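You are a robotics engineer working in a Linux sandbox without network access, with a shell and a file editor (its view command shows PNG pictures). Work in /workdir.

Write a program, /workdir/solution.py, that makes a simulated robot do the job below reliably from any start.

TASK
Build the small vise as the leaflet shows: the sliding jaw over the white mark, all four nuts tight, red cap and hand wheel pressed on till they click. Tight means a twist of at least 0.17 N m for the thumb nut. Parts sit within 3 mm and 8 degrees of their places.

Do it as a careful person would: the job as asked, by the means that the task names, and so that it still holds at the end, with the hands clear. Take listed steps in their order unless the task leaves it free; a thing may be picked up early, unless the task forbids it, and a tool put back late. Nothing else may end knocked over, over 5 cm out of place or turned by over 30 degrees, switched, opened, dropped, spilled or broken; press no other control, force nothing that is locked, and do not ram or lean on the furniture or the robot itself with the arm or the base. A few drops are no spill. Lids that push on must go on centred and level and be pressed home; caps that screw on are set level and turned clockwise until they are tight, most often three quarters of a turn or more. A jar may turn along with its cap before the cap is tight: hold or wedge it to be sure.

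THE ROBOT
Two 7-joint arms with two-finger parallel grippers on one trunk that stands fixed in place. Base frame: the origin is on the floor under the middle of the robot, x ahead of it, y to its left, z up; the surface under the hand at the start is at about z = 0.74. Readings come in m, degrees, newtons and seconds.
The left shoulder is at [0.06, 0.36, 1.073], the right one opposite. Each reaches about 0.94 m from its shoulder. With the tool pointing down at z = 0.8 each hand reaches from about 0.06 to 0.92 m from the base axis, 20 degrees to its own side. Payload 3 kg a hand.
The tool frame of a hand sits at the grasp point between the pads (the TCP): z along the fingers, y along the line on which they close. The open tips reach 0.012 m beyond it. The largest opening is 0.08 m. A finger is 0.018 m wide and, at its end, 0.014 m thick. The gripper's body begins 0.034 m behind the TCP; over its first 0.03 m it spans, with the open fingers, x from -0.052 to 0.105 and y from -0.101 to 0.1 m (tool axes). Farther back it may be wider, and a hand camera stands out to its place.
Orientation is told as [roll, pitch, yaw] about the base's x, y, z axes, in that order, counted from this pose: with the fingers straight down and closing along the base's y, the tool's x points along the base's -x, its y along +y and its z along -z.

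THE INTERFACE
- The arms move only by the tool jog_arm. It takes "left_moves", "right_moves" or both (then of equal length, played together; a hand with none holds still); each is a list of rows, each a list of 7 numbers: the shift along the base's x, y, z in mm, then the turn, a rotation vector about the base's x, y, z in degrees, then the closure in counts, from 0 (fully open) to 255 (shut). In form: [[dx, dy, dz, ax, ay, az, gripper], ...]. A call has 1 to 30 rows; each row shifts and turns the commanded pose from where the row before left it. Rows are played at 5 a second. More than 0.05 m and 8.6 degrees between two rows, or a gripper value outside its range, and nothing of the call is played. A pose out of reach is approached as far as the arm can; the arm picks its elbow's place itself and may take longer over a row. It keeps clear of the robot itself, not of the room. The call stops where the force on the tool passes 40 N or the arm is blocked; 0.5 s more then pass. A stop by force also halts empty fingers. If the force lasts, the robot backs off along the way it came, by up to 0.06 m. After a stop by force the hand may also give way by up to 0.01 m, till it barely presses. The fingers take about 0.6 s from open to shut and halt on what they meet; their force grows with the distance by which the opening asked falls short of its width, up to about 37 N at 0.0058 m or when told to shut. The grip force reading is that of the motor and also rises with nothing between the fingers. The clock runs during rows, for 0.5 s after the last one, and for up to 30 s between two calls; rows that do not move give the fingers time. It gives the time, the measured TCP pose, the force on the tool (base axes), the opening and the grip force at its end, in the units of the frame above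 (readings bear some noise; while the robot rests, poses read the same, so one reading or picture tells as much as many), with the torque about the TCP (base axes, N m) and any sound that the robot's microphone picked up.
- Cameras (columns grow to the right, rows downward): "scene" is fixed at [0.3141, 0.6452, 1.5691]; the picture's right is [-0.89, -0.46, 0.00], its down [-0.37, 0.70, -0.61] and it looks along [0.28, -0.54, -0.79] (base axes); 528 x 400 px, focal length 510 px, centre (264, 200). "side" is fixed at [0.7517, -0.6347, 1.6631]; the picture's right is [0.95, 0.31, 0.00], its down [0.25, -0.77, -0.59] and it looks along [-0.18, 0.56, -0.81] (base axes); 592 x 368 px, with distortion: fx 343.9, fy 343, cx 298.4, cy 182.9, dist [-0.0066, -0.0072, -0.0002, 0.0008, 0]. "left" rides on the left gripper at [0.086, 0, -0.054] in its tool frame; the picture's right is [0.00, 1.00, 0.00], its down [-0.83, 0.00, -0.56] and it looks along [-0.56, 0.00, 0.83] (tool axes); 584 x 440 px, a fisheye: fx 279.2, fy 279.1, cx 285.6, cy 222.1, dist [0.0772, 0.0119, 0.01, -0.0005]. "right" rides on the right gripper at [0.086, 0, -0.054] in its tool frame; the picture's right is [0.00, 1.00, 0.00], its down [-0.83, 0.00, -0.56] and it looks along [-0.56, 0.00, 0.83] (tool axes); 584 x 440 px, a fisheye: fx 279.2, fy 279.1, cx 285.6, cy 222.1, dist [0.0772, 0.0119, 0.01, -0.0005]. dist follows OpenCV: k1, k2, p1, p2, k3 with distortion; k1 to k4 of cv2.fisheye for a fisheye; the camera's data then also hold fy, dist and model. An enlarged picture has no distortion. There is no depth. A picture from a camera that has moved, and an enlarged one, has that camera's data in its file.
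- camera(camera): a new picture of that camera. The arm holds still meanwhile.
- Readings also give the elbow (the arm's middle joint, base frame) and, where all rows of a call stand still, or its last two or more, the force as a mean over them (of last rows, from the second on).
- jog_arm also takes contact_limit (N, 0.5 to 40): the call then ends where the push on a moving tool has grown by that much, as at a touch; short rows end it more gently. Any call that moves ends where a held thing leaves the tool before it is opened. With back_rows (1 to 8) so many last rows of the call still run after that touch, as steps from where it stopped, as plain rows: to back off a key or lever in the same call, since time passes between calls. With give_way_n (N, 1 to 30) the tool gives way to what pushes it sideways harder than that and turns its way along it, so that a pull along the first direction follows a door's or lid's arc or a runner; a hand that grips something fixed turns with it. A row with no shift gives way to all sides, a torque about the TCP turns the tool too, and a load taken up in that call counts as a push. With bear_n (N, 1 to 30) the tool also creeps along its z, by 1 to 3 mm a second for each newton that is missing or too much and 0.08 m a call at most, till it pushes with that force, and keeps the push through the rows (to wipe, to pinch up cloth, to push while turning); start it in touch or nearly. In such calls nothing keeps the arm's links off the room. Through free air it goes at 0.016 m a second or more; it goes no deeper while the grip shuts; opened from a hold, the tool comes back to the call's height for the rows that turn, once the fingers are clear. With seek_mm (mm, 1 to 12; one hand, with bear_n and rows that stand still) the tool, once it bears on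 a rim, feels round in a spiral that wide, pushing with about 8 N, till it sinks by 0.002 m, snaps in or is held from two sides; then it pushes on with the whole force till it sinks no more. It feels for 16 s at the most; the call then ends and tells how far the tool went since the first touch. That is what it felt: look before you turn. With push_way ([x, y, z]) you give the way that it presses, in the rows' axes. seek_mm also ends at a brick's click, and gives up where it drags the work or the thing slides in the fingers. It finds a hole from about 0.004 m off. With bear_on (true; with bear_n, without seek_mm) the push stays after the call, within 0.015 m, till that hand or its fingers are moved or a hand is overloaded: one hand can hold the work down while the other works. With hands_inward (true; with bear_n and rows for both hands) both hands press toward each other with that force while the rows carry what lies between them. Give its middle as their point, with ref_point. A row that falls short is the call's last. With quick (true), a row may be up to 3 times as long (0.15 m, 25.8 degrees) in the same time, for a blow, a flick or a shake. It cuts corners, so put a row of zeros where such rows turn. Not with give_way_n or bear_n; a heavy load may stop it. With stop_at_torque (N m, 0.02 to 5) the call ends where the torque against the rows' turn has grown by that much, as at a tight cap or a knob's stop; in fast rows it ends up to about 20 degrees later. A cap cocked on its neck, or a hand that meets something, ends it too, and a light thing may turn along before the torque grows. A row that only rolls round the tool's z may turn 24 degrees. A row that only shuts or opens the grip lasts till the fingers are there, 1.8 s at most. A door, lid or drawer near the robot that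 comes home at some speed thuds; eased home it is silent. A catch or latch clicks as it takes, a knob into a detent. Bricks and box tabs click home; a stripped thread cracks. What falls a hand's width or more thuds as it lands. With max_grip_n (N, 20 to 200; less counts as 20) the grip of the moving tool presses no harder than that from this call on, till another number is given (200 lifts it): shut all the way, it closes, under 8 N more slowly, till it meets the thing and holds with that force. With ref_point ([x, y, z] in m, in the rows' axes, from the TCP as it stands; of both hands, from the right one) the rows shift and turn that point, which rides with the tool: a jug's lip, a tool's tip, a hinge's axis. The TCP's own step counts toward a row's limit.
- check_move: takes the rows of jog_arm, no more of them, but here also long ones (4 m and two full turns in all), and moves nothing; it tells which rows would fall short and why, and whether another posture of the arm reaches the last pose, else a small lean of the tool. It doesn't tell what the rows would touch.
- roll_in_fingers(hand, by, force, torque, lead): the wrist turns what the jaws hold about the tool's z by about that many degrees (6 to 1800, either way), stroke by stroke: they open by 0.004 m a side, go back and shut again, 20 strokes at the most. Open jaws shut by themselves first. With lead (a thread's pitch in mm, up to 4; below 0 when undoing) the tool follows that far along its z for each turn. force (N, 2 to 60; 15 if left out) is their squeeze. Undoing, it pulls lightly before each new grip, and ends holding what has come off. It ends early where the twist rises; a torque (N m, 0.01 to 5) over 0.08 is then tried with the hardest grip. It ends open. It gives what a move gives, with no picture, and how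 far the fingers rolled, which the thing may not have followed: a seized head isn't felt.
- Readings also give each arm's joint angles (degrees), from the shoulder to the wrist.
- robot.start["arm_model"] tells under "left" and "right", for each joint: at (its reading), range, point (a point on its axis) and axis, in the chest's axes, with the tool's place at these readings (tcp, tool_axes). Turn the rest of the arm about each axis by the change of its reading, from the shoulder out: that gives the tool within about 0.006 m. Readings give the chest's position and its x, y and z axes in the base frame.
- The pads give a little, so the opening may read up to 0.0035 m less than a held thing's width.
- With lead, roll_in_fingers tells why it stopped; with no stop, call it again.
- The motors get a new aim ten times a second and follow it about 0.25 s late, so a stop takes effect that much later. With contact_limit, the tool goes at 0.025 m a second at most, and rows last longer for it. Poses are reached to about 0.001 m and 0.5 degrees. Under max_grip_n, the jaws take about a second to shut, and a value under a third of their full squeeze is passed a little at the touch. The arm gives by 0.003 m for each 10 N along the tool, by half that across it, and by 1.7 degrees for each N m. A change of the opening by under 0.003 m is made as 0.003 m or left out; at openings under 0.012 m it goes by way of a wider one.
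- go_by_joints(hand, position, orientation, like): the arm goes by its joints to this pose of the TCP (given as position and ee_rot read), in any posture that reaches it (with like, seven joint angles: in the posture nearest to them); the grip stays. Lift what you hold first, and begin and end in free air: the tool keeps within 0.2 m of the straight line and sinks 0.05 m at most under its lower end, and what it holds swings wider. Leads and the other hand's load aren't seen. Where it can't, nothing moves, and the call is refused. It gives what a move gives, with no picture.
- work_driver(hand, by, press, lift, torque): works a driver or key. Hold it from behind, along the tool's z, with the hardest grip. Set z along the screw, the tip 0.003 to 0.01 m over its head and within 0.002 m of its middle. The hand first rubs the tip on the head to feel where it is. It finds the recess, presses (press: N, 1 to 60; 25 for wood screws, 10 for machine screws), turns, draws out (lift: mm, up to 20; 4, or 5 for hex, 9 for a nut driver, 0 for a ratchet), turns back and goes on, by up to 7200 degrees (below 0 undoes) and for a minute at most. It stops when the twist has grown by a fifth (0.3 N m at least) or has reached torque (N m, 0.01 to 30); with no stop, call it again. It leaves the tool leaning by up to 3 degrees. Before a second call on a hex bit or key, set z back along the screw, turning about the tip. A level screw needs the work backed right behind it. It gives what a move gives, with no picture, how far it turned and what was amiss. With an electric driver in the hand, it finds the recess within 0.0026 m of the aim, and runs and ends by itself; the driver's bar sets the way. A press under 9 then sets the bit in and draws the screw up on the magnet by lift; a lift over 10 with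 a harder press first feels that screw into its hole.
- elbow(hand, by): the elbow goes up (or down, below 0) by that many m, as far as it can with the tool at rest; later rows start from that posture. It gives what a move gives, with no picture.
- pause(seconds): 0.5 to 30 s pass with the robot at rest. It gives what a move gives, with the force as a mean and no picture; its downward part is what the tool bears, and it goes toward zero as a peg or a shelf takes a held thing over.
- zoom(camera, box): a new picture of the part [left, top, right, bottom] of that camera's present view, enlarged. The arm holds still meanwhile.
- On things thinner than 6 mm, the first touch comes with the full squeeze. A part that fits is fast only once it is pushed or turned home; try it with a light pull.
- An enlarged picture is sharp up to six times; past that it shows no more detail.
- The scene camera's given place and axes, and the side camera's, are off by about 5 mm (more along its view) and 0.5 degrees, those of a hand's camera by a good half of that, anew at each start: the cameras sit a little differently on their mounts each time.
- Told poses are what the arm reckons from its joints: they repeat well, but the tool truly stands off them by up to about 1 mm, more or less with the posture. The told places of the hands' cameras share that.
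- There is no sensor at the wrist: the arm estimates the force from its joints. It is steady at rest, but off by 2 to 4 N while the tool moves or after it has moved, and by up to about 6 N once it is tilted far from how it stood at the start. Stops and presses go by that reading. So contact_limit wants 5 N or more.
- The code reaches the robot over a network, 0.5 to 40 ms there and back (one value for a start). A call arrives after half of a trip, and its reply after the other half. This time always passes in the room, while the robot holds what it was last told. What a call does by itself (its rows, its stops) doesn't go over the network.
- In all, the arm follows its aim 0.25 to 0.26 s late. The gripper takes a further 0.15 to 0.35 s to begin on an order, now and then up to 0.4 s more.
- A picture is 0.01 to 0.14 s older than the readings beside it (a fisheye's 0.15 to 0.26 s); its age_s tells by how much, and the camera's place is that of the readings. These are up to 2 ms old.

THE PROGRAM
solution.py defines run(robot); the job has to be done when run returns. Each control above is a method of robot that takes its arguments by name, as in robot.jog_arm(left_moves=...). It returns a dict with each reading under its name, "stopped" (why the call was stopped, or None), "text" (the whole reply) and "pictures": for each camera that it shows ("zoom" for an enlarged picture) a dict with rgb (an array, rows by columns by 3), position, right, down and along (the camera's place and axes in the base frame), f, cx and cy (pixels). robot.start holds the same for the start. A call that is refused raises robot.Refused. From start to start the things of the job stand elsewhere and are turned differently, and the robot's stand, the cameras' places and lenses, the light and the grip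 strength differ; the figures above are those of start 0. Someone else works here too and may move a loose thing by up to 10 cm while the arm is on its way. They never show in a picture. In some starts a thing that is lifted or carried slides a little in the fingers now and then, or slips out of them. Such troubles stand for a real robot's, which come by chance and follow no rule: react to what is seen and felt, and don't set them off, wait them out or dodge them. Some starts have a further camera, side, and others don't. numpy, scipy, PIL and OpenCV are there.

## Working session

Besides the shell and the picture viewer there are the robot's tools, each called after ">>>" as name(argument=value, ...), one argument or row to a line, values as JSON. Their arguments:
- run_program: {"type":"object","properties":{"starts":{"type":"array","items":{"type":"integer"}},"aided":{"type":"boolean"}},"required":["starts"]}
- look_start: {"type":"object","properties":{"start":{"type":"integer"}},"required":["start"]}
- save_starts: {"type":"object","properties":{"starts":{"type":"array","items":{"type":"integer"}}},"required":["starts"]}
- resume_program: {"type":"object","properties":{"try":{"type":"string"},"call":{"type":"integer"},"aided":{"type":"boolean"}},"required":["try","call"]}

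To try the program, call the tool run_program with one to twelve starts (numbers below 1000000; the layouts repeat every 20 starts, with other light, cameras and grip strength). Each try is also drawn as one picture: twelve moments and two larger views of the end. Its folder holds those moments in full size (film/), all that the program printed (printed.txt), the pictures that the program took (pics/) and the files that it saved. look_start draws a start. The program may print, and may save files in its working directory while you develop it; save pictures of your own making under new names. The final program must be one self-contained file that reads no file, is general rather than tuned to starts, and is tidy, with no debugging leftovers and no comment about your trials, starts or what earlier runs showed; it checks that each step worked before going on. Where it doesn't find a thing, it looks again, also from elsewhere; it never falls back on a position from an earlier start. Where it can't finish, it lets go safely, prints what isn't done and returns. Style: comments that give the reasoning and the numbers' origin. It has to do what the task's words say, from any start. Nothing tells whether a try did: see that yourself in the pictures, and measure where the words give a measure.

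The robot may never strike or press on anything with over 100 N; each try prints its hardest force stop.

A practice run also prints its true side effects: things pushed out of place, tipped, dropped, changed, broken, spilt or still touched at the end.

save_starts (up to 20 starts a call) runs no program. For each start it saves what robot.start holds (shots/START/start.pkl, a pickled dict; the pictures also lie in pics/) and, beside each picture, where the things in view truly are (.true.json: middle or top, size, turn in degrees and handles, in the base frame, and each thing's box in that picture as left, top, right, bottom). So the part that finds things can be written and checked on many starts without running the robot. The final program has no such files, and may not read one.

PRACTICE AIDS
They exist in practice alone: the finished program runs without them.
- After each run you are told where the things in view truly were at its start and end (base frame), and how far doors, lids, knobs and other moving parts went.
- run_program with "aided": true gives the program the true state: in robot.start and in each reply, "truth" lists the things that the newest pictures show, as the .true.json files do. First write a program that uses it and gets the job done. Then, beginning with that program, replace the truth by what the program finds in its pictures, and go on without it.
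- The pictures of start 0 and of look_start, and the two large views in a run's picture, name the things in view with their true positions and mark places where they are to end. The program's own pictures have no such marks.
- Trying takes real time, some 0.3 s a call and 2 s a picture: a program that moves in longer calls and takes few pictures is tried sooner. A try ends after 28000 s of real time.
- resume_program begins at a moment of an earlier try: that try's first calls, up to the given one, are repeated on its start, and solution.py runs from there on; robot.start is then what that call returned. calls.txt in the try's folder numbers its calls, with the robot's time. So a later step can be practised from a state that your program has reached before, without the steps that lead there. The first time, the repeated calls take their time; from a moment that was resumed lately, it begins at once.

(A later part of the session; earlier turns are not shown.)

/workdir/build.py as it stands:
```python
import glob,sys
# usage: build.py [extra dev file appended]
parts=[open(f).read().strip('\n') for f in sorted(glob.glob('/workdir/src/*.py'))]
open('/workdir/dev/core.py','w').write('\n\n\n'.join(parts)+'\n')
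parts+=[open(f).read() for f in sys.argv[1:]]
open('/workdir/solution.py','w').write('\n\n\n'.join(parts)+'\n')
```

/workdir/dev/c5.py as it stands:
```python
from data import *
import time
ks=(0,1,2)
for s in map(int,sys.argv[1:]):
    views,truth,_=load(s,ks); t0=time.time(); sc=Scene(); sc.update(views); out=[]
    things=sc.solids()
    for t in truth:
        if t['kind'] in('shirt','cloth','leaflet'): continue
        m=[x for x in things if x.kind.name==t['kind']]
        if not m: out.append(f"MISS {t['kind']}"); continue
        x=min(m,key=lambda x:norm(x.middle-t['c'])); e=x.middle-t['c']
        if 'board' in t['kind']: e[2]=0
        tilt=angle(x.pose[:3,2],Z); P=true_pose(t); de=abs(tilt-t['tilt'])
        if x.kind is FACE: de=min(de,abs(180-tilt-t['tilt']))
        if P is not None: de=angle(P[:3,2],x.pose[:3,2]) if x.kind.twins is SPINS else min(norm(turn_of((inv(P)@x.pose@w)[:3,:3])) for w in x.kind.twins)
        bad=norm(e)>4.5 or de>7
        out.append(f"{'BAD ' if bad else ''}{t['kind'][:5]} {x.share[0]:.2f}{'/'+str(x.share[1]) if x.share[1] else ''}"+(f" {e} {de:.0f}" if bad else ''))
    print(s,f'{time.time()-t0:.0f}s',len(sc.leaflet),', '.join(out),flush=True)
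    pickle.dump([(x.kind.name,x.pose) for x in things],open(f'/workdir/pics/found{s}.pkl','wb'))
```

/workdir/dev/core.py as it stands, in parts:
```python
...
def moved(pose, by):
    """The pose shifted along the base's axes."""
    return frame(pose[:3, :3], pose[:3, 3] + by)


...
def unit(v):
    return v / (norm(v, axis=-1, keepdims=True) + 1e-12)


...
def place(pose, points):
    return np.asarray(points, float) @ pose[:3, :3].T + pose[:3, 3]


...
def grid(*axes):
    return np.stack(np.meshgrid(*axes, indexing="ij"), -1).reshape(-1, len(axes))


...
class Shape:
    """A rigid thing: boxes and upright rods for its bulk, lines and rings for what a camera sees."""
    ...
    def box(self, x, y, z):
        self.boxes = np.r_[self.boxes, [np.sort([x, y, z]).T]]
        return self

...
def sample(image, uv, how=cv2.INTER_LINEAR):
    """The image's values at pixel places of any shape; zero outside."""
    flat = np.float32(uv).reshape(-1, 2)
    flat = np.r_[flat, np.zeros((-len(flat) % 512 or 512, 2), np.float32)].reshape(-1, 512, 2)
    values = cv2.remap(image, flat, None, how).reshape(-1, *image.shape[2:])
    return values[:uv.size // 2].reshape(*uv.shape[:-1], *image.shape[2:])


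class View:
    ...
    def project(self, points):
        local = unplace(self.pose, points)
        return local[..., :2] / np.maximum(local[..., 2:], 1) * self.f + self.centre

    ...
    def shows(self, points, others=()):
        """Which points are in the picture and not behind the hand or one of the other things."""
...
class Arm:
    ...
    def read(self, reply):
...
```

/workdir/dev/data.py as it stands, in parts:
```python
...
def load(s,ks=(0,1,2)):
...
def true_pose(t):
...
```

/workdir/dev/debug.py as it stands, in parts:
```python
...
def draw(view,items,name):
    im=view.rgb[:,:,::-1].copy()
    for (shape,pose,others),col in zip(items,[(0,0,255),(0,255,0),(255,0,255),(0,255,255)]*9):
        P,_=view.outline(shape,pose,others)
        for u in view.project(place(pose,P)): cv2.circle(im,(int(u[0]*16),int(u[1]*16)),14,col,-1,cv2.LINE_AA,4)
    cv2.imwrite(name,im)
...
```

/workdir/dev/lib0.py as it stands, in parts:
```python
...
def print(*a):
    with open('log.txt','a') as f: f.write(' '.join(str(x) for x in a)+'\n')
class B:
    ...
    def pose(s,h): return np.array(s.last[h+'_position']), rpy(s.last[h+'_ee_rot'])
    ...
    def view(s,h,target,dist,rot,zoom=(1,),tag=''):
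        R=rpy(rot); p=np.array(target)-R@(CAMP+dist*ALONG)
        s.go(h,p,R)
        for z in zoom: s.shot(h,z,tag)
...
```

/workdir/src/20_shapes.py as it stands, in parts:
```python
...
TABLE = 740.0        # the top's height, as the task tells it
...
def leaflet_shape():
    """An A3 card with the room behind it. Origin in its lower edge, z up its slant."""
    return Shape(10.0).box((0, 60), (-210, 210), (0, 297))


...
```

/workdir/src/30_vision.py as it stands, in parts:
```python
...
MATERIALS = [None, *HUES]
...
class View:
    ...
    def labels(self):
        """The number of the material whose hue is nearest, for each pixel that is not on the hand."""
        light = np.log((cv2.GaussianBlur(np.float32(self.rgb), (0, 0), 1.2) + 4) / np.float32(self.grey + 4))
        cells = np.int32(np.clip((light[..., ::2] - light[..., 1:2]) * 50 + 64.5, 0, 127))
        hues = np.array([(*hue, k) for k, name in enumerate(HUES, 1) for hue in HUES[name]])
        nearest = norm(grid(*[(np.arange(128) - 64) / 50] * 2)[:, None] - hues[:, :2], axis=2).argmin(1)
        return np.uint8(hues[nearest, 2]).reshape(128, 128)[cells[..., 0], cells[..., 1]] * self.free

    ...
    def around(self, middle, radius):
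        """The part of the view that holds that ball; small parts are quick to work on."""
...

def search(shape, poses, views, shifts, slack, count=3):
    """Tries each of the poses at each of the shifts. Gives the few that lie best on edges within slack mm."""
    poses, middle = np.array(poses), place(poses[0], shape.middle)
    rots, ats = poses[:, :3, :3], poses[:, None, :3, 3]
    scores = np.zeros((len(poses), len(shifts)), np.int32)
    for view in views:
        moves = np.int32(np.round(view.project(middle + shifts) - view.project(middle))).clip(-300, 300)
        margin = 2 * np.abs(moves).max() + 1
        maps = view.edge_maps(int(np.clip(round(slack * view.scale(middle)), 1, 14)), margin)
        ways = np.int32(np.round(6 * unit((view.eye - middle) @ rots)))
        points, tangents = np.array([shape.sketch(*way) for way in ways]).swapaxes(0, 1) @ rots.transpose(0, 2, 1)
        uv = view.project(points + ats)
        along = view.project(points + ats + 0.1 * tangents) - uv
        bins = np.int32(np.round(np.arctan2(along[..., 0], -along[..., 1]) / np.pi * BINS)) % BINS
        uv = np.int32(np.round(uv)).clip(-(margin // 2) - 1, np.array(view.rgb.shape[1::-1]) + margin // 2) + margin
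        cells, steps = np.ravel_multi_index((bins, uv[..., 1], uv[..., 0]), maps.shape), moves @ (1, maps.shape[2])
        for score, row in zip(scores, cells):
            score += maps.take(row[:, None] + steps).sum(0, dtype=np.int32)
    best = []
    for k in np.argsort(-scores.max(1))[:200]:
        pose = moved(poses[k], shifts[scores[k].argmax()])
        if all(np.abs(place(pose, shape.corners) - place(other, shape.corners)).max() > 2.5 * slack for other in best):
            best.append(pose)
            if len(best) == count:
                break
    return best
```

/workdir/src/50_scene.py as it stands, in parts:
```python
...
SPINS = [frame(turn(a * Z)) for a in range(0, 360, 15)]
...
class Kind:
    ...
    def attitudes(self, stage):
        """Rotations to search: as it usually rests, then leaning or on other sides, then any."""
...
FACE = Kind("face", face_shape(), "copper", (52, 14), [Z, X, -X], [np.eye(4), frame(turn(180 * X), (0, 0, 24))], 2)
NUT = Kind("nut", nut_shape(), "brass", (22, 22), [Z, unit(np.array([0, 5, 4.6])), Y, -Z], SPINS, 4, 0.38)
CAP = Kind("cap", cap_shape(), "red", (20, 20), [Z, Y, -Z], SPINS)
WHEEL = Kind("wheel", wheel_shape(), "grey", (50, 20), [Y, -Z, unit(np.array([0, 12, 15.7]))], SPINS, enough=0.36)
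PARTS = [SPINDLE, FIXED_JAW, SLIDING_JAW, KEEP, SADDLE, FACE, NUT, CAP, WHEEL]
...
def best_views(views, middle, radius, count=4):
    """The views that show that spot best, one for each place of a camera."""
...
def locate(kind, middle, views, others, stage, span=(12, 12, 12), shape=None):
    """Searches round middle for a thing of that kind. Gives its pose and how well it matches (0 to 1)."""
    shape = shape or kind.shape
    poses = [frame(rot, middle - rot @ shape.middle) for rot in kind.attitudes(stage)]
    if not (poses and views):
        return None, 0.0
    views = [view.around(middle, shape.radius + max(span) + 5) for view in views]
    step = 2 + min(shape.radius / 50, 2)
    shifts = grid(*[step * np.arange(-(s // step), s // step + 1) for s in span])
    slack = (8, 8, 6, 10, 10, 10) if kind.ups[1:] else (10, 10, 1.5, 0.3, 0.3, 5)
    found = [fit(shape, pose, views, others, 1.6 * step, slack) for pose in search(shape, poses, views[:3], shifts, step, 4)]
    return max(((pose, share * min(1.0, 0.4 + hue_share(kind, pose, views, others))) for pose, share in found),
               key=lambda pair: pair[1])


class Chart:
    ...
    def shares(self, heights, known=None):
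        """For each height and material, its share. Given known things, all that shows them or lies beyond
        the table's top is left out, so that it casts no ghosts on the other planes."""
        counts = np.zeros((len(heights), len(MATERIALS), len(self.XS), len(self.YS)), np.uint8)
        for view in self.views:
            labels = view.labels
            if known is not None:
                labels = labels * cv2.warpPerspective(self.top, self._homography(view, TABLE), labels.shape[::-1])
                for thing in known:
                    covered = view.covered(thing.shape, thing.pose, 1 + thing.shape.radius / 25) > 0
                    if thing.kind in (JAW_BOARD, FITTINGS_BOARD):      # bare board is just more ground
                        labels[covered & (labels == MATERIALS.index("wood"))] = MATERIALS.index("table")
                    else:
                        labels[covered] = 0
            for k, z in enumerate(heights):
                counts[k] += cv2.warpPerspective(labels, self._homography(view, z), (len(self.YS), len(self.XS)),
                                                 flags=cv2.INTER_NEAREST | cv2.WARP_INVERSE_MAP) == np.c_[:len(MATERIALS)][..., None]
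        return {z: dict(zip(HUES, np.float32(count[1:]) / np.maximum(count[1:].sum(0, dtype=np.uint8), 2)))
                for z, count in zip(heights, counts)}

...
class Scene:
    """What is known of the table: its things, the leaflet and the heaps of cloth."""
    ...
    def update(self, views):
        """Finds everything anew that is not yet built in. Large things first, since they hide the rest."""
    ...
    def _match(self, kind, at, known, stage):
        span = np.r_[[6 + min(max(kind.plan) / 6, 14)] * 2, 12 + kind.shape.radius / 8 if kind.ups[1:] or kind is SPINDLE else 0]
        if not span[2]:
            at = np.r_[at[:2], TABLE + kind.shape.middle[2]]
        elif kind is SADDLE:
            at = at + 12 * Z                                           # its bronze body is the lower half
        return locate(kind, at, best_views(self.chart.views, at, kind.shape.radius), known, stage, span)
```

View /workdir/pics/m.png

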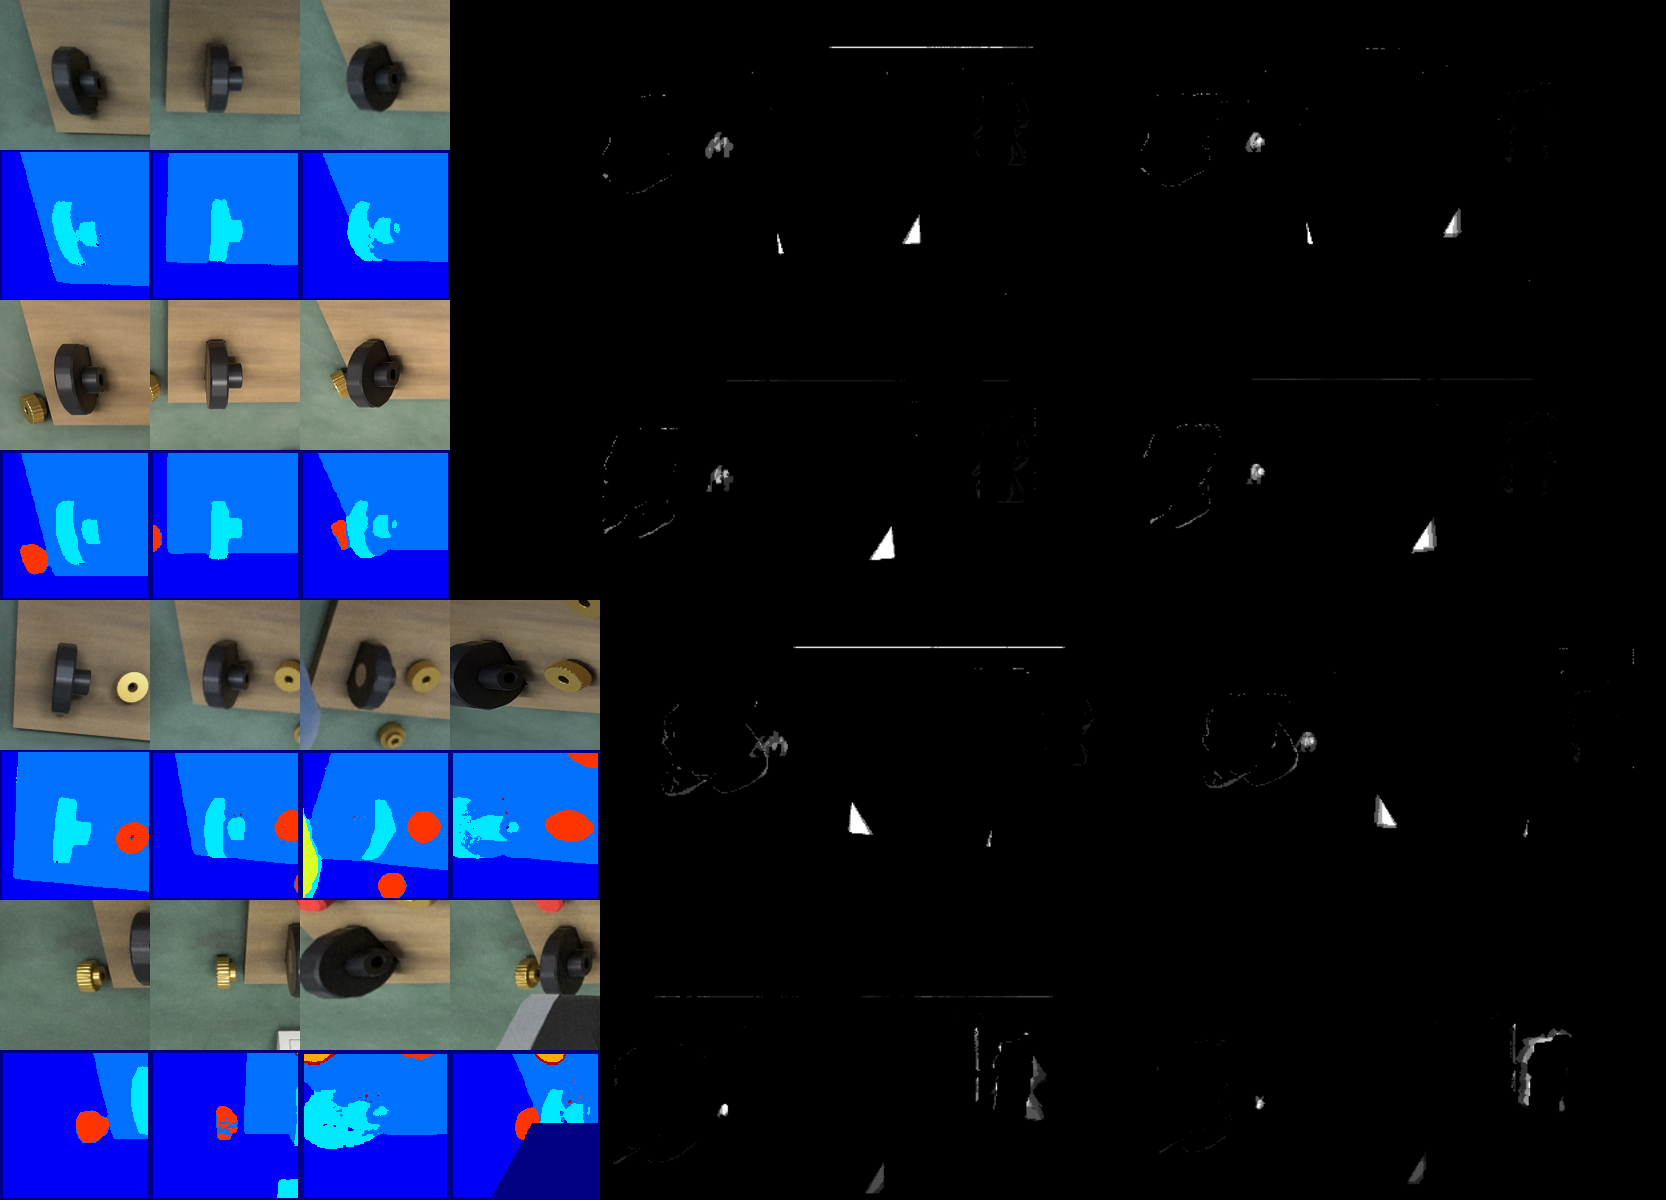

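```bash
cd /workdir && python - <<'EOF'
p='src/20_shapes.py'; s=open(p).read()
s=s.replace('''    """An A3 card with the room behind it. Origin in its lower edge, z up its slant."""
    return Shape(10.0).box((0, 60), (-210, 210), (0, 297))''','''    """An A3 card with its stand behind it. Origin in its lower edge, z up its slant."""
    return Shape(10.0).box((0, 240), (-210, 210), (0, 297))''')
open(p,'w').write(s)
p='src/30_vision.py'; s=open(p).read()
s=s.replace('''def search(shape, poses, views, shifts, slack, count=3):
    """Tries each of the poses at each of the shifts. Gives the few that lie best on edges within slack mm."""''','''def search(shape, poses, views, shifts, slack, count, twins=(np.eye(4),)):
    """Tries each of the poses at each of the shifts. Gives the few that lie best on edges within slack mm."""''')
s=s.replace('''        if all(np.abs(place(pose, shape.corners) - place(other, shape.corners)).max() > 2.5 * slack for other in best):''','''        if all(np.abs(place(pose, shape.corners) - place(other @ twin, shape.corners)).max() > 2.5 * slack
               for other in best for twin in twins):''')
open(p,'w').write(s)
p='src/50_scene.py'; s=open(p).read()
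s=s.replace("shifts, step, 4)]","shifts, step, 4, kind.twins)]")
s=s.replace("SPINS, 4, 0.38)","SPINS, 4, 0.33)")
s=s.replace("[6 + min(max(kind.plan) / 6, 14)]","[6 + min(max(kind.plan) / 6, 14) + 8 * (kind.material == \"wood\")]")
s=s.replace('''                for thing in known:
                    covered =''','''                _, patches, sizes, _ = cv2.connectedComponentsWithStats(np.uint8(labels == MATERIALS.index("brass")))
                cloth = sizes[:, cv2.CC_STAT_AREA] > 4000 * (view.f / (view.eye[2] - TABLE)) ** 2    # twice the saddle
                labels[cloth[patches] & (patches > 0)] = 0
                for thing in known:
                    covered =''')
open(p,'w').write(s)
EOF
python build.py >/dev/null; cd dev; export OMP_NUM_THREADS=1 OPENBLAS_NUM_THREADS=1; (timeout 560 python c5.py 0 1 2 3 4 5 6 7 8 9 > /tmp/a.txt 2>&1 &) ; timeout 560 python c5.py 10 11 12 13 14 15 16 17 18 19 > /tmp/b.txt 2>&1; sleep 45; cat /tmp/a.txt /tmp/b.txt | python -c "
import sys
for l in sys.stdin:
    a=l.strip().split(', '); print(a[0][:9],[x for x in a if 'BAD' in x or 'MISS' in x or '/' in x])"
```

```text
0 19s 1 b []
1 18s 1 b ['BAD jaw b 0.60 [-15.4    0.04   0.  ] 0']
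2 22s 1 b ['nut 0.59/1']
3 19s 1 b []
4 17s 1 b []
5 36s 1 b ['spind 0.33/1']
6 26s 1 b ['saddl 0.65/1', 'keep 0.72/1', 'nut 0.62/1']
7 18s 1 b []
8 24s 1 b ['fixed 0.84/1', 'BAD face 0.62/1 [-0.29 -5.62  4.53] 1', 'wheel 0.59/1']
9 19s 1 b ['face 0.78/1']
10 18s 1  []
11 17s 1  []
12 19s 1  []
13 19s 1  []
14 18s 1  []
15 19s 1  []
16 20s 1  []
17 16s 1  ['BAD wheel 0.45 [-185.79  581.11   -4.45] 2']
18 19s 1  []
19 18s 1  []
```

```bash
cd /workdir && python - <<'EOF'
p='src/30_vision.py'; s=open(p).read()
old=s[s.index("    best = []\n    for k in np.argsort(-scores.max(1))"):]
new='''    best, corners = [], shape.corners @ rots.transpose(0, 2, 1) + ats
    for _ in range(count):
        k, j = np.unravel_index(scores.argmax(), scores.shape)
        best.append(moved(poses[k], shifts[j]))
        apart = np.min([norm(corners - place(poses[k] @ twin, shape.corners), axis=2).max(1) for twin in twins], 0)
        scores[np.hypot(apart[:, None], norm(shifts - shifts[j], axis=1)) < 3 * slack] = 0
    return best
'''
s=s.replace(old,new)
open(p,'w').write(s)
p='src/50_scene.py'; s=open(p).read()
s=s.replace(", SPINS, enough=0.36)",", SPINS)")
open(p,'w').write(s)
EOF
python build.py >/dev/null; cd dev; export OMP_NUM_THREADS=1 OPENBLAS_NUM_THREADS=1; (python c5.py 1 17 > /tmp/a.txt &); cat > c9.py <<'EOF'
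from data import *
ims=[]
for s,kind in [(8,FACE),(9,FACE)]:
    views,truth,_=load(s); sc=Scene(); sc.update(views)
    for t in truth:
        if t['kind']==kind.name and t['tilt']>20:
            x=min([x for x in sc.loose if x.kind is kind],key=lambda x:norm(x.middle-t['c'])); print(t['c'],t['tilt'],x.middle,x.pose[:3,:3],x.share)
            row=[]
            for v in best_views(views,t['c'],14,6)[:4]:
                c=v.around(t['c'],55); draw(c,[(x.shape,x.pose,())],'/tmp/x.png'); row.append(cv2.resize(cv2.imread('/tmp/x.png'),(400,400)))
            row+=[0*row[0]]*(4-len(row)); ims.append(np.hstack(row))
cv2.imwrite('/workdir/pics/m.png',np.vstack(ims))
EOF
python c9.py; cat /tmp/a.txt
```

```text
[330.  23. 746.] 90 [329.71  17.38 750.53] [[-0.02  0.03  1.  ]
 [-0.06  1.   -0.03]
 [-1.   -0.06 -0.02]] (0.6189279769983486, 1)
[678. 157. 746.] 90 [677.52 156.07 747.21] [[-0.02  0.03  1.  ]
 [ 0.   -1.    0.03]
 [ 1.    0.    0.02]] (0.775587191905398, 1)
1 19s 1 bed 0.76, spind 0.46, saddl 0.73, fixed 0.79, slidi 0.75, keep 0.83, face 0.69, face 0.69, nut 0.74, nut 0.69, nut 0.63, nut 0.59, cap 0.83, wheel 0.62, BAD jaw b 0.60 [-15.4    0.04   0.  ] 0, fitti 0.83
17 17s 1 bed 0.74, spind 0.38, saddl 0.76, fixed 0.76, slidi 0.80, keep 0.77, face 0.70, face 0.71, nut 0.58, nut 0.64, nut 0.66, nut 0.74, cap 0.67, wheel 0.62, jaw b 0.73, fitti 0.87
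```

View /workdir/pics/m.png

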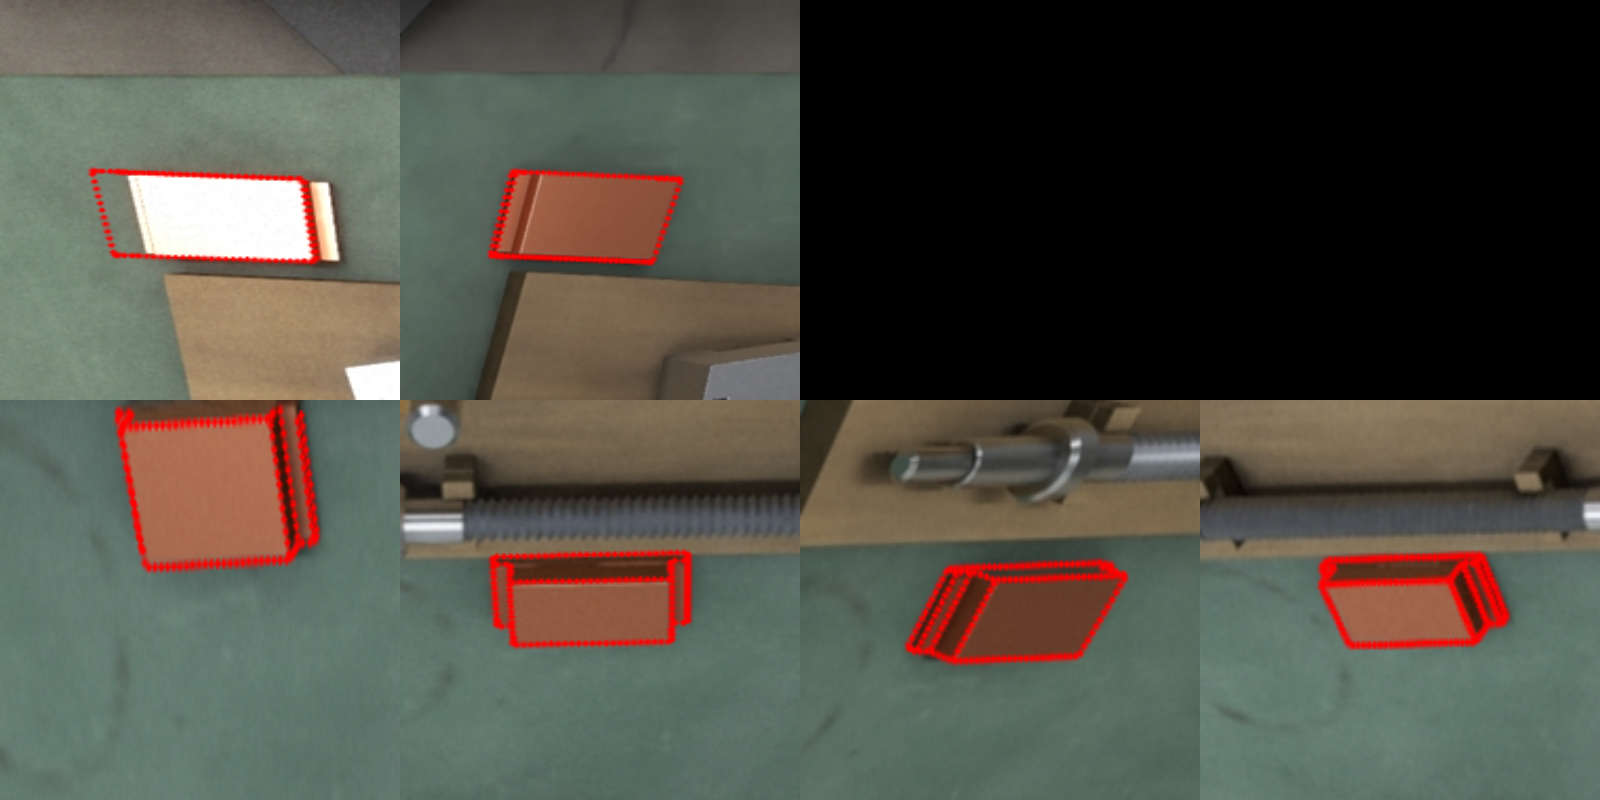

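```bash
cd /workdir && sed -i 's/search(shape, poses, views\[:3\], shifts/search(shape, poses, views, shifts/' src/50_scene.py && python build.py >/dev/null
cat dev/elib.py; tail -n 45 dev/e3.py; tail -n 40 dev/e4.py; cat dev/e5.py; cat dev/e6.py
```

```text
class Th:
    def __init__(s,shape,pose): s.shape=shape; s.pose=pose
    middle=property(lambda s: place(s.pose,s.shape.middle))
N=[0]
def shot(v,items,tag):
    N[0]+=1; draw(v,items,f'd{N[0]:02d}_{tag}.jpg')
def P(c,yaw,off=0): return frame(turn(yaw*Z),c)@shift(off)
def st(a,tag): log(tag,'n',a.robot.n,'pos',a.pose[:3,3],'err',a.pose[:3,3]-a.aim[:3,3],turn_of(a.pose[:3,:3]@a.aim[:3,:3].T),'F',a.force,'T',a.torque,'gap',round(a.gap,1),a.stopped or '')
def travel(a,goal,z=900):
    way=[moved(a.aim,Z*max(0,z-a.aim[2,3])),moved(goal,Z*max(0,z-goal[2,3])),goal]; log('reach',a.reaches(way),a.strain(way)); a.go(*way)
def pick(a,t,G,width,tag,spread=14):
    a.opening=min(80,width+spread)
    travel(a,t.pose@G@shift(z=-55))
    v=a.look(place(t.pose,t.shape.middle+(t.shape.corners-t.shape.middle)*1.1)+np.sign(place(t.pose,t.shape.corners)-t.middle)*8)
    f=[fit(t.shape,p,[v],reach=2.5,slack=(5,5,1.5,1,1,8)) for p in search(t.shape,[t.pose],[v],grid(np.arange(-6,7,1.5),np.arange(-6,7,1.5),[0]),2)]
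    pose,sc=max(f,key=lambda x:x[1]); log(tag,'seen',ps(inv(t.pose)@pose),round(sc,2)); t.pose=pose; shot(v,[(t.shape,t.pose,())],tag+'_pick')
    a.go(t.pose@G@shift(z=-25)); a.go(t.pose@G,step=8); a.rest(); st(a,'at grasp')
    a.grip(0); a.rest(); st(a,'gripped')
    a.go(a.aim@shift(z=-35),step=10); a.rest(); st(a,'lifted')
def align(a,t,G,bed,target,way,hover,tag,built=()):
    goal=bed.pose@target@G
    w=bed.pose[:3,:3]@way
    pts=np.r_[place(a.aim@inv(G),t.shape.corners),place(bed.pose@target,t.shape.corners),place(bed.pose@target,t.shape.middle+grid((-45,45),(-45,45),[0]))]
    v=a.look(pts); t.pose=a.pose@inv(G)
    bp,s1=fit(bed.shape,bed.pose,[v],[t,*built],reach=3,slack=(4,4,1,.3,.3,2))
    tp,s2=fit(t.shape,t.pose,[v],[],reach=3,slack=(3,.6,3,1.5,6,1.5),pivot=a.pose)
    log(tag,'bed moved',ps(inv(bed.pose)@bp),round(s1,2),'in hand',ps(inv(a.pose)@tp@G),round(s2,2),'rel',ps(inv(bp@target)@tp))
    bed.pose=bp; t.pose=tp; shot(v,[(bed.shape,bp,[t,*built]),(t.shape,tp,())],tag+'_align')
    return inv(tp)@a.pose
def put(a,t,G,bed,target,clear,tag,built,width,spread=6):
    travel(a,moved(bed.pose@target@G,Z*(clear+12)))
    G=align(a,t,G,bed,target,-Z,clear,tag,built)
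    a.go(moved(bed.pose@target@G,Z*(clear+2)),step=4); a.rest(); st(a,'near')
    G=align(a,t,G,bed,target,-Z,clear,tag,built)
    goal=bed.pose@target@G
    a.go(moved(a.aim,np.r_[(goal[:3,3]-a.pose[:3,3])[:2],-1]),step=1); a.rest(); st(a,'nudged'); log('  off',a.pose[:3,3]-goal[:3,3])
    a.go(moved(a.aim,Z*(goal[2,3]-8-a.aim[2,3])),step=2,contact_limit=12); a.rest(); st(a,'down'); log('  off',a.pose[:3,3]-goal[:3,3])
    if a.pose[2,3]-goal[2,3]>8:
        align(a,t,G,bed,target,-Z,clear,tag,built)
        a.play([a.aim]*5,bear_n=12,seek_mm=3); st(a,'seek'); log('  off',a.pose[:3,3]-goal[:3,3])
        a.go(moved(a.aim,Z*(goal[2,3]-8-a.aim[2,3])),step=2,contact_limit=12); a.rest(); st(a,'down'); log('  off',a.pose[:3,3]-goal[:3,3])
    a.grip(width+spread); a.rest(); st(a,'open')
    a.go(moved(a.aim,Z*15),step=3); st(a,'up'); a.go(moved(a.aim,Z*30))
    t.pose=bed.pose@target
    a.grip(70)
    v=a.look(np.r_[place(t.pose,t.shape.corners),place(t.pose,t.shape.middle+grid((-50,50),(-50,50),[0]))])
    bp,s1=fit(bed.shape,bed.pose,[v],[t,*built],reach=3,slack=(4,4,1,.3,.3,2))
    f=[fit(t.shape,p,[v],[bed,*built],reach=2,slack=(4,4,4,2,2,2)) for p in search(t.shape,[t.pose],[v],grid([-1.5,0,1.5],[-1.5,0,1.5],np.arange(-9,10,1.)),1.5,[bed,*built])]
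    tp,s2=max(f,key=lambda x:x[1])
    log(tag,'placed',ps(inv(bp@target)@tp),round(s1,2),round(s2,2)); shot(v,[(bed.shape,bp,[t,*built]),(t.shape,tp,[bed,*built])],tag+'_done'); bed.pose=bp; t.pose=tp
def run(robot):
    r=Spy(robot); L,R=Arm(r,'left'),Arm(r,'right'); S=_pk.load(open('/workdir/runs/011_start11/state.pkl','rb')); L.camera=S['L']; R.camera=S['R']
    bed=Th(bed_shape(),S['bed']); sp=Th(spindle_shape(),bed.pose@frame(np.c_[Y,Z,X],(83.6,0,35.2)))
    fixed=Th(jaw_shape(-16,26,(-26,26),3.6),P((345,414,756),6)); keep=Th(keep_shape(),bed.pose@shift(84,0,42))
    c=[frame(turn(y*Z)@DOWN,(1,0,24))@frame(turn(p*Y)) for y in (90,-90) for p in (0,10,20,30,-10,-20)]
    for G in c: log(L.strain([fixed.pose@G,fixed.pose@G@shift(z=-55),moved(fixed.pose@G@shift(z=-55),50*Z),bed.pose@shift(-84,0,42)@G]))
    G=min(c,key=lambda G:L.strain([fixed.pose@G,fixed.pose@G@shift(z=-55),moved(fixed.pose@G@shift(z=-55),50*Z),bed.pose@shift(-84,0,42)@G]).max())
    L.go(tool_down((450,400,1000),0))
    pick(L,fixed,G,34,'fixed',16)
    put(L,fixed,G,bed,shift(-84,0,42),37,'fixed',[sp,keep],34,10)
    L.go(moved(L.aim,Z*100)); L.go(tool_down((420,520,1100),0))
    _pk.dump(dict(bed=bed.pose,L=L.camera,R=R.camera),open('state.pkl','wb'))
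    built=[sp,keep,fixed]
    a=R
    for c,x,y,tip,base in (((508,-197,756),-84,26,79,72),((441,-237,756),84,26,63,56)):
        t=Th(nut_shape(),P(c,0)); G=frame(DOWN,(0,0,15))
        pick(a,t,G,24,'nut',16)
        target=frame(turn(25*Z),(x,y,base)); clear=tip-base
        travel(a,moved(bed.pose@target@G,Z*(clear+12)))
        G=align(a,t,G,bed,target,-Z,clear,'nut',built)
        a.go(moved(bed.pose@target@G,Z*(clear+2)),step=4); a.rest(); st(a,'near')
        G=align(a,t,G,bed,target,-Z,clear,'nut',built); goal=bed.pose@target@G
        a.go(moved(a.aim,np.r_[(goal[:3,3]-a.pose[:3,3])[:2],-1]),step=1); a.rest(); log('  off',a.pose[:3,3]-goal[:3,3])
        a.go(moved(a.aim,Z*(goal[2,3]-3-a.aim[2,3])),step=1,contact_limit=6); a.rest(); st(a,'down'); log('  off',a.pose[:3,3]-goal[:3,3])
        align(a,t,G,bed,target,-Z,clear,'nut',built)
        if x<0:
            for k in range(2):
                a.play([a.aim@frame(turn(15*i*Z)) for i in range(1,7)],bear_n=5); a.rest(); st(a,'turned'); log('  off',a.pose[:3,3]-goal[:3,3])
        for k in range(3):
            rep=r.roll_in_fingers(hand='right',by=1080,force=15,torque=0.25,lead=1.0); a.read(rep); a.aim=a.pose; a.opening=a.gap; a.settled=False; st(a,'rolled'); log('  off',a.pose[:3,3]-goal[:3,3],r.time,[x for x in r.truth if x['name']=='thumb nut'][:4])
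            if 'twist' in a.text or 'tight' in a.text: break
        a.grip(40); a.go(moved(a.aim,Z*35)); t.pose=bed.pose@target
        v=a.look(place(t.pose,grid((-40,40),(-40,40),[0]))); shot(v,[(t.shape,t.pose,built)],'nutdone')
def roll(r,a,**k):
    rep=r.roll_in_fingers(hand=a.side,**k); a.read(rep); a.aim=a.pose; a.opening=a.gap; a.settled=False; st(a,'rolled '+str(k))
def best(a,t,c,tp):
    sc=[a.strain([t.pose@G,t.pose@G@shift(z=-55),tp@G]).max()+w for w,G in c]; log('strain',np.array(sc)); return c[int(np.argmin(sc))][1]
def run(robot):
    r=Spy(robot); L,R=Arm(r,'left'),Arm(r,'right'); S=_pk.load(open('/workdir/runs/013_start11/state.pkl','rb')); L.camera=S['L']; R.camera=S['R']
    bed=Th(bed_shape(),moved(S['bed'],(-2,-.5,0))); sp=Th(spindle_shape(),bed.pose@frame(np.c_[Y,Z,X],(83.6,0,35.2)))
    fixed=Th(jaw_shape(-16,26,(-26,26),3.6),bed.pose@shift(-84,0,42)); keep=Th(keep_shape(),bed.pose@shift(84,0,42)); built=[sp,keep,fixed]
    R.go(moved(R.aim,-35*Z),step=10)
    for tq in (.25,.35,.5,.8): roll(r,R,by=180,force=15,torque=tq,lead=1.0)
    R.go(moved(R.aim,100*Z)); R.go(tool_down((420,-520,1100),0)); log('real',_tm.time()-r.t0,r.time)
    sad=Th(saddle_shape(),P((633.5,287,740),-26)); T=shift(24,0,15.7)
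    G=best(L,sad,[(0,frame(turn(y*Z)@DOWN,(0,0,56))) for y in (0,180)],bed.pose@T)
    pick(L,sad,G,12,'saddle',20); put(L,sad,G,bed,T,26,'saddle',built,12,12); built.append(sad)
    sl=Th(jaw_shape(-22,28,(0,),6.5),P((364.5,300,756),90)); T=frame(turn(180*Z),(24,0,42))
    G=best(L,sl,[(abs(p),frame(turn(y*Z)@DOWN,(-1,0,24))@frame(turn(p*Y))) for y in (90,-90) for p in (0,10,20)],bed.pose@T)
    pick(L,sl,G,42,'slide',10); put(L,sl,G,bed,T,40,'slide',built,42,10); built.append(sl)
    L.go(moved(L.aim,Z*100)); L.go(tool_down((420,520,1100),0)); log('real',_tm.time()-r.t0,r.time)
    _pk.dump(dict(bed=bed.pose,L=L.camera,R=R.camera),open('state.pkl','wb'))
    a=R; t=Th(cap_shape(),P((313,-216,740),0)); target=frame(turn(25*Z),(24,0,72)); clear=10
    G=best(R,t,[(abs(p),frame(turn(y*Z)@DOWN,(0,0,14))@frame(turn(p*Y))) for y in (0,) for p in (0,10,20)],bed.pose@target)
    pick(a,t,G,22,'cap',16)
    travel(a,moved(bed.pose@target@G,Z*(clear+12)))
    G=align(a,t,G,bed,target,-Z,clear,'cap',built)
    a.go(moved(bed.pose@target@G,Z*(clear+2)),step=4); a.rest(); st(a,'near')
    G=align(a,t,G,bed,target,-Z,clear,'cap',built); goal=bed.pose@target@G
    a.go(moved(a.aim,np.r_[(goal[:3,3]-a.pose[:3,3])[:2],-1]),step=1); a.rest(); log('  off',a.pose[:3,3]-goal[:3,3])
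    for k in range(11):
        a.play([moved(a.aim,-Z),moved(a.aim,-2*Z)]); a.read(r.pause(seconds=.5)); st(a,'press'); log('  off',a.pose[:3,3]-goal[:3,3])
        if a.force[2]>30: break
    a.go(moved(a.aim,6*Z),step=2); a.grip(40); a.go(moved(a.aim,Z*35)); t.pose=bed.pose@target
    v=a.look(place(t.pose,grid((-40,40),(-40,40),[0]))); shot(v,[(t.shape,t.pose,built)],'capdone')
    R.go(moved(R.aim,100*Z)); R.go(tool_down((420,-520,1100),0)); log('real',_tm.time()-r.t0,r.time)
def best(a,t,c,tp):
    sc=[a.strain([t.pose@G,t.pose@G@shift(z=-55),tp@G]).max()+w for w,G in c]; log('strain',np.array(sc)); return c[int(np.argmin(sc))][1]
def run(robot):
    r=Spy(robot); L,R=Arm(r,'left'),Arm(r,'right'); S=_pk.load(open('/workdir/runs/014_start11/state.pkl','rb')); L.camera=S['L']; R.camera=S['R']
    bed=Th(bed_shape(),S['bed']); sp=Th(spindle_shape(),bed.pose@frame(np.c_[Y,Z,X],(83.6,0,35.2)))
    fixed=Th(jaw_shape(-16,26,(-26,26),3.6),bed.pose@shift(-84,0,42)); keep=Th(keep_shape(),bed.pose@shift(84,0,42))
    sl=Th(jaw_shape(-22,28,(0,),6.5),bed.pose@frame(turn(180*Z),(24,0,42))); cap=Th(cap_shape(),bed.pose@shift(24,0,72))
    built=[sp,keep,fixed,sl,cap]
    a=L
    for c,yaw,jaw,slot,offs in (((387,348,756),-96,fixed,18.7,(0,)),((414,409,756),62,sl,20.7,(-21,21))):
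        t=Th(face_shape(),P(c,yaw,-6)); rel=shift(slot,0,6)
        G=best(L,t,[(abs(p),frame(turn(y*Z)@DOWN,(6,o,27))@frame(turn(p*Y))) for y in (90,-90) for p in (0,) for o in offs],jaw.pose@rel)
        pick(L,t,G,12,'face',14)
        travel(a,moved(jaw.pose@rel@G,Z*(24+20)))
        for k in range(2):
            v=a.look(np.r_[place(a.aim@inv(G),t.shape.corners),place(jaw.pose,jaw.shape.corners)]); t.pose=a.pose@inv(G)
            others=[b for b in built if b is not jaw]+[bed,t]
            jp,s1=fit(jaw.shape,jaw.pose,[v],others,reach=3,slack=(3,3,.5,.3,.3,3))
            tp,s2=fit(t.shape,t.pose,[v],[],reach=3,slack=(3,.6,3,1.5,6,1.5),pivot=a.pose)
            log('jaw moved',ps(inv(jaw.pose)@jp),round(s1,2),'in hand',ps(inv(a.pose)@tp@G),round(s2,2),'rel',ps(inv(jp@rel)@tp))
            jaw.pose=jp; t.pose=tp; shot(v,[(jaw.shape,jp,others),(t.shape,tp,())],'face_align'); G=inv(tp)@a.pose; goal=jaw.pose@rel@G
            if k==0: a.go(moved(goal,Z*26.5),step=4); a.rest(); st(a,'near')
        a.go(moved(a.aim,np.r_[(goal[:3,3]-a.pose[:3,3])[:2],-1]),step=1); a.rest(); st(a,'nudged'); log('  off',a.pose[:3,3]-goal[:3,3])
        a.go(moved(a.aim,Z*(goal[2,3]+10.5-a.aim[2,3])),step=2,contact_limit=8); a.rest(); st(a,'down'); log('  off',a.pose[:3,3]-goal[:3,3])
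        if a.pose[2,3]-goal[2,3]>18:
            a.play([a.aim]*5,bear_n=8,seek_mm=3); st(a,'seek'); log('  off',a.pose[:3,3]-goal[:3,3])
        a.grip(20); a.rest(); st(a,'open'); a.go(moved(a.aim,Z*15),step=3); a.go(moved(a.aim,Z*20)); a.grip(70)
        t.pose=jaw.pose@rel
        v=a.look(place(jaw.pose,jaw.shape.corners*1.2))
        f=[fit(t.shape,p,[v],[bed,*built],reach=2,slack=(2,2,4,4,2,2)) for p in search(t.shape,[t.pose],[v],grid([-1,0,1],[-1,0,1],np.arange(-2,14,1.)),1.5,[bed,*built])]
        tp,s2=max(f,key=lambda x:x[1]); log('placed',ps(inv(t.pose)@tp),round(s2,2),[x for x in r.truth if 'face' in x['name']]); shot(v,[(t.shape,tp,[bed,*built])],'face_done'); built.append(t)
    L.go(moved(L.aim,Z*100)); L.go(tool_down((420,520,1100),0)); log('real',_tm.time()-r.t0,r.time)
    a=R; h=np.array([np.cos(np.radians(-104)),np.sin(np.radians(-104)),0])
    t=Th(wheel_shape(),frame(np.c_[np.cross(Z,h),Z,h],(579,-303,774))@shift(z=-13)); target=frame(np.c_[Y,Z,X],(112,0,35.2))
    G=frame(np.c_[Z,np.cross(-Y,Z),-Y],(0,0,19)); log(R.strain([t.pose@G,bed.pose@target@G]),t.pose@G)
    pick(a,t,G,54,'wheel',18)
    pre=bed.pose@shift(30)@target@G
    travel(a,moved(pre,Z*50)); a.go(pre,step=10)
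    G=align(a,t,G,bed,target,-X,20,'wheel',built)
    a.go(bed.pose@shift(22)@target@G,step=4); a.rest(); st(a,'near')
    G=align(a,t,G,bed,target,-X,20,'wheel',built); goal=bed.pose@target@G; bx=bed.pose[:3,0]
    def off(): return (a.pose[:3,3]-goal[:3,3])@bed.pose[:3,:3]
    o=off(); a.go(moved(a.aim,bed.pose[:3,:3]@np.r_[-1,-o[1:]]),step=1); a.rest(); log('  off',off())
    for k in range(19):
        a.play([moved(a.aim,-bx),moved(a.aim,-2*bx)]); a.read(r.pause(seconds=.5)); log('  off',off(),'F',a.force@bed.pose[:3,:3],a.torque,a.gap)
        if abs(a.force@bx)>30 or off()[0]<-6: break
    a.go(moved(a.aim,4*bx),step=2); a.grip(75); a.go(moved(a.aim,Z*60)); t.pose=bed.pose@target
    v=a.look(place(t.pose,grid((-50,50),(-50,50),(-60,30)))); 
    bp,s1=fit(bed.shape,bed.pose,[v],[t,*built],reach=6,slack=(6,4,1,.3,.3,2)); tp,s2=fit(t.shape,bp@target,[v],[bed,*built],reach=4,slack=(1,1,5,1,1,1))
    log('bed',ps(inv(bed.pose)@bp),s1,'wheel',ps(inv(bp)@tp),s2,[x for x in r.truth if 'wheel' in x['name'] or 'bed' in x['name']])
    shot(v,[(t.shape,tp,built),(bed.shape,bp,[t,*built])],'wheeldone')
    R.go(moved(R.aim,100*Z)); R.go(tool_down((420,-520,1100),0)); log('real',_tm.time()-r.t0,r.time)
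def run(robot):
    r=Spy(robot); arms=[Arm(r,'left'),Arm(r,'right')]; out=dict(views=[],cal=[],truth={})
    def keep():
        for t in r.truth or []: out['truth'][(t['name'],tuple(t['centre']))]=t
    keep()
    for a in arms:
        a.go(tool_down((420,520*a.sign,1100),0)); log('park',a.stopped)
    for a in arms:
        a.rest(); v=a.look(place(a.pose,grid((-15,15),(-50,50),(-20,15))))
        s=a.calibrate(); log('cal',s,ps(inv(CAMERA)@a.camera)); out['cal'].append(dict(rgb=v.rgb,f=v.f,centre=v.centre,camera=a.camera,gap=a.gap,share=s))
        for k,at in enumerate(((420,520*a.sign,1100),(420,150*a.sign,1080),(640,330*a.sign,1060))):
            a.go(tool_down(at,0)); a.rest(); log('at',a.pose[:3,3],a.stopped)
            for u in (-165,0,165):
                for w in (90,250):
                    rep=r.zoom(camera=a.side,box=[292+u-90,w-90,292+u+90,w+90]); p=rep['pictures']['zoom']; keep()
                    out['views'].append(dict(side=a.side,k=k,rgb=p['rgb'],f=p['f'],cx=p['cx'],cy=p['cy'],tool=a.pose,camera=a.camera,gap=a.gap,told=np.c_[p['right'],p['down'],p['along'],1000*np.array(p['position'])]))
        a.go(tool_down((420,520*a.sign,1100),0))
    out['start']={k:v for k,v in robot.start.items() if k not in('pictures','truth')}
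    _pk.dump(out,open('survey.pkl','wb')); log('real',_tm.time()-r.t0,r.time,_tm.time())
```

```bash
cd /workdir/dev; export OMP_NUM_THREADS=1; cat > c9.py <<'EOF'
from data import *
ims=[]
for s in range(20):
    views,truth,_=load(s); t=[t for t in truth if t['kind']=='bed'][0]; P=true_pose(t)
    pts=place(P,grid(np.arange(-100,100,.5),[-42],np.arange(42,0,-.5))).reshape(400,84,3).swapaxes(0,1)
    v=max(views,key=lambda v:v.shows(pts.reshape(-1,3)[::50]).mean()*(unit(v.eye-pts[40,200])@-P[:3,1]))
    im=np.ascontiguousarray(sample(v.rgb,v.project(pts))[...,::-1]); im[:6,248]=(0,0,255); im[-6:,248]=(0,0,255); cv2.putText(im,str(s),(2,20),0,.6,(0,255,0),2); ims.append(im)
cv2.imwrite('/workdir/pics/m.png',np.vstack([np.hstack(ims[k:k+3]+[0*ims[0]]*(3-len(ims[k:k+3]))) for k in range(0,20,3)]))
EOF
python c9.py; python c5.py 1
```

```text
1 25s 1 bed 0.76, spind 0.46, saddl 0.73, fixed 0.79, slidi 0.75, keep 0.83, face 0.70, face 0.69, nut 0.74, nut 0.69, nut 0.63, nut 0.59, cap 0.83, wheel 0.62, jaw b 0.92, fitti 0.83
```

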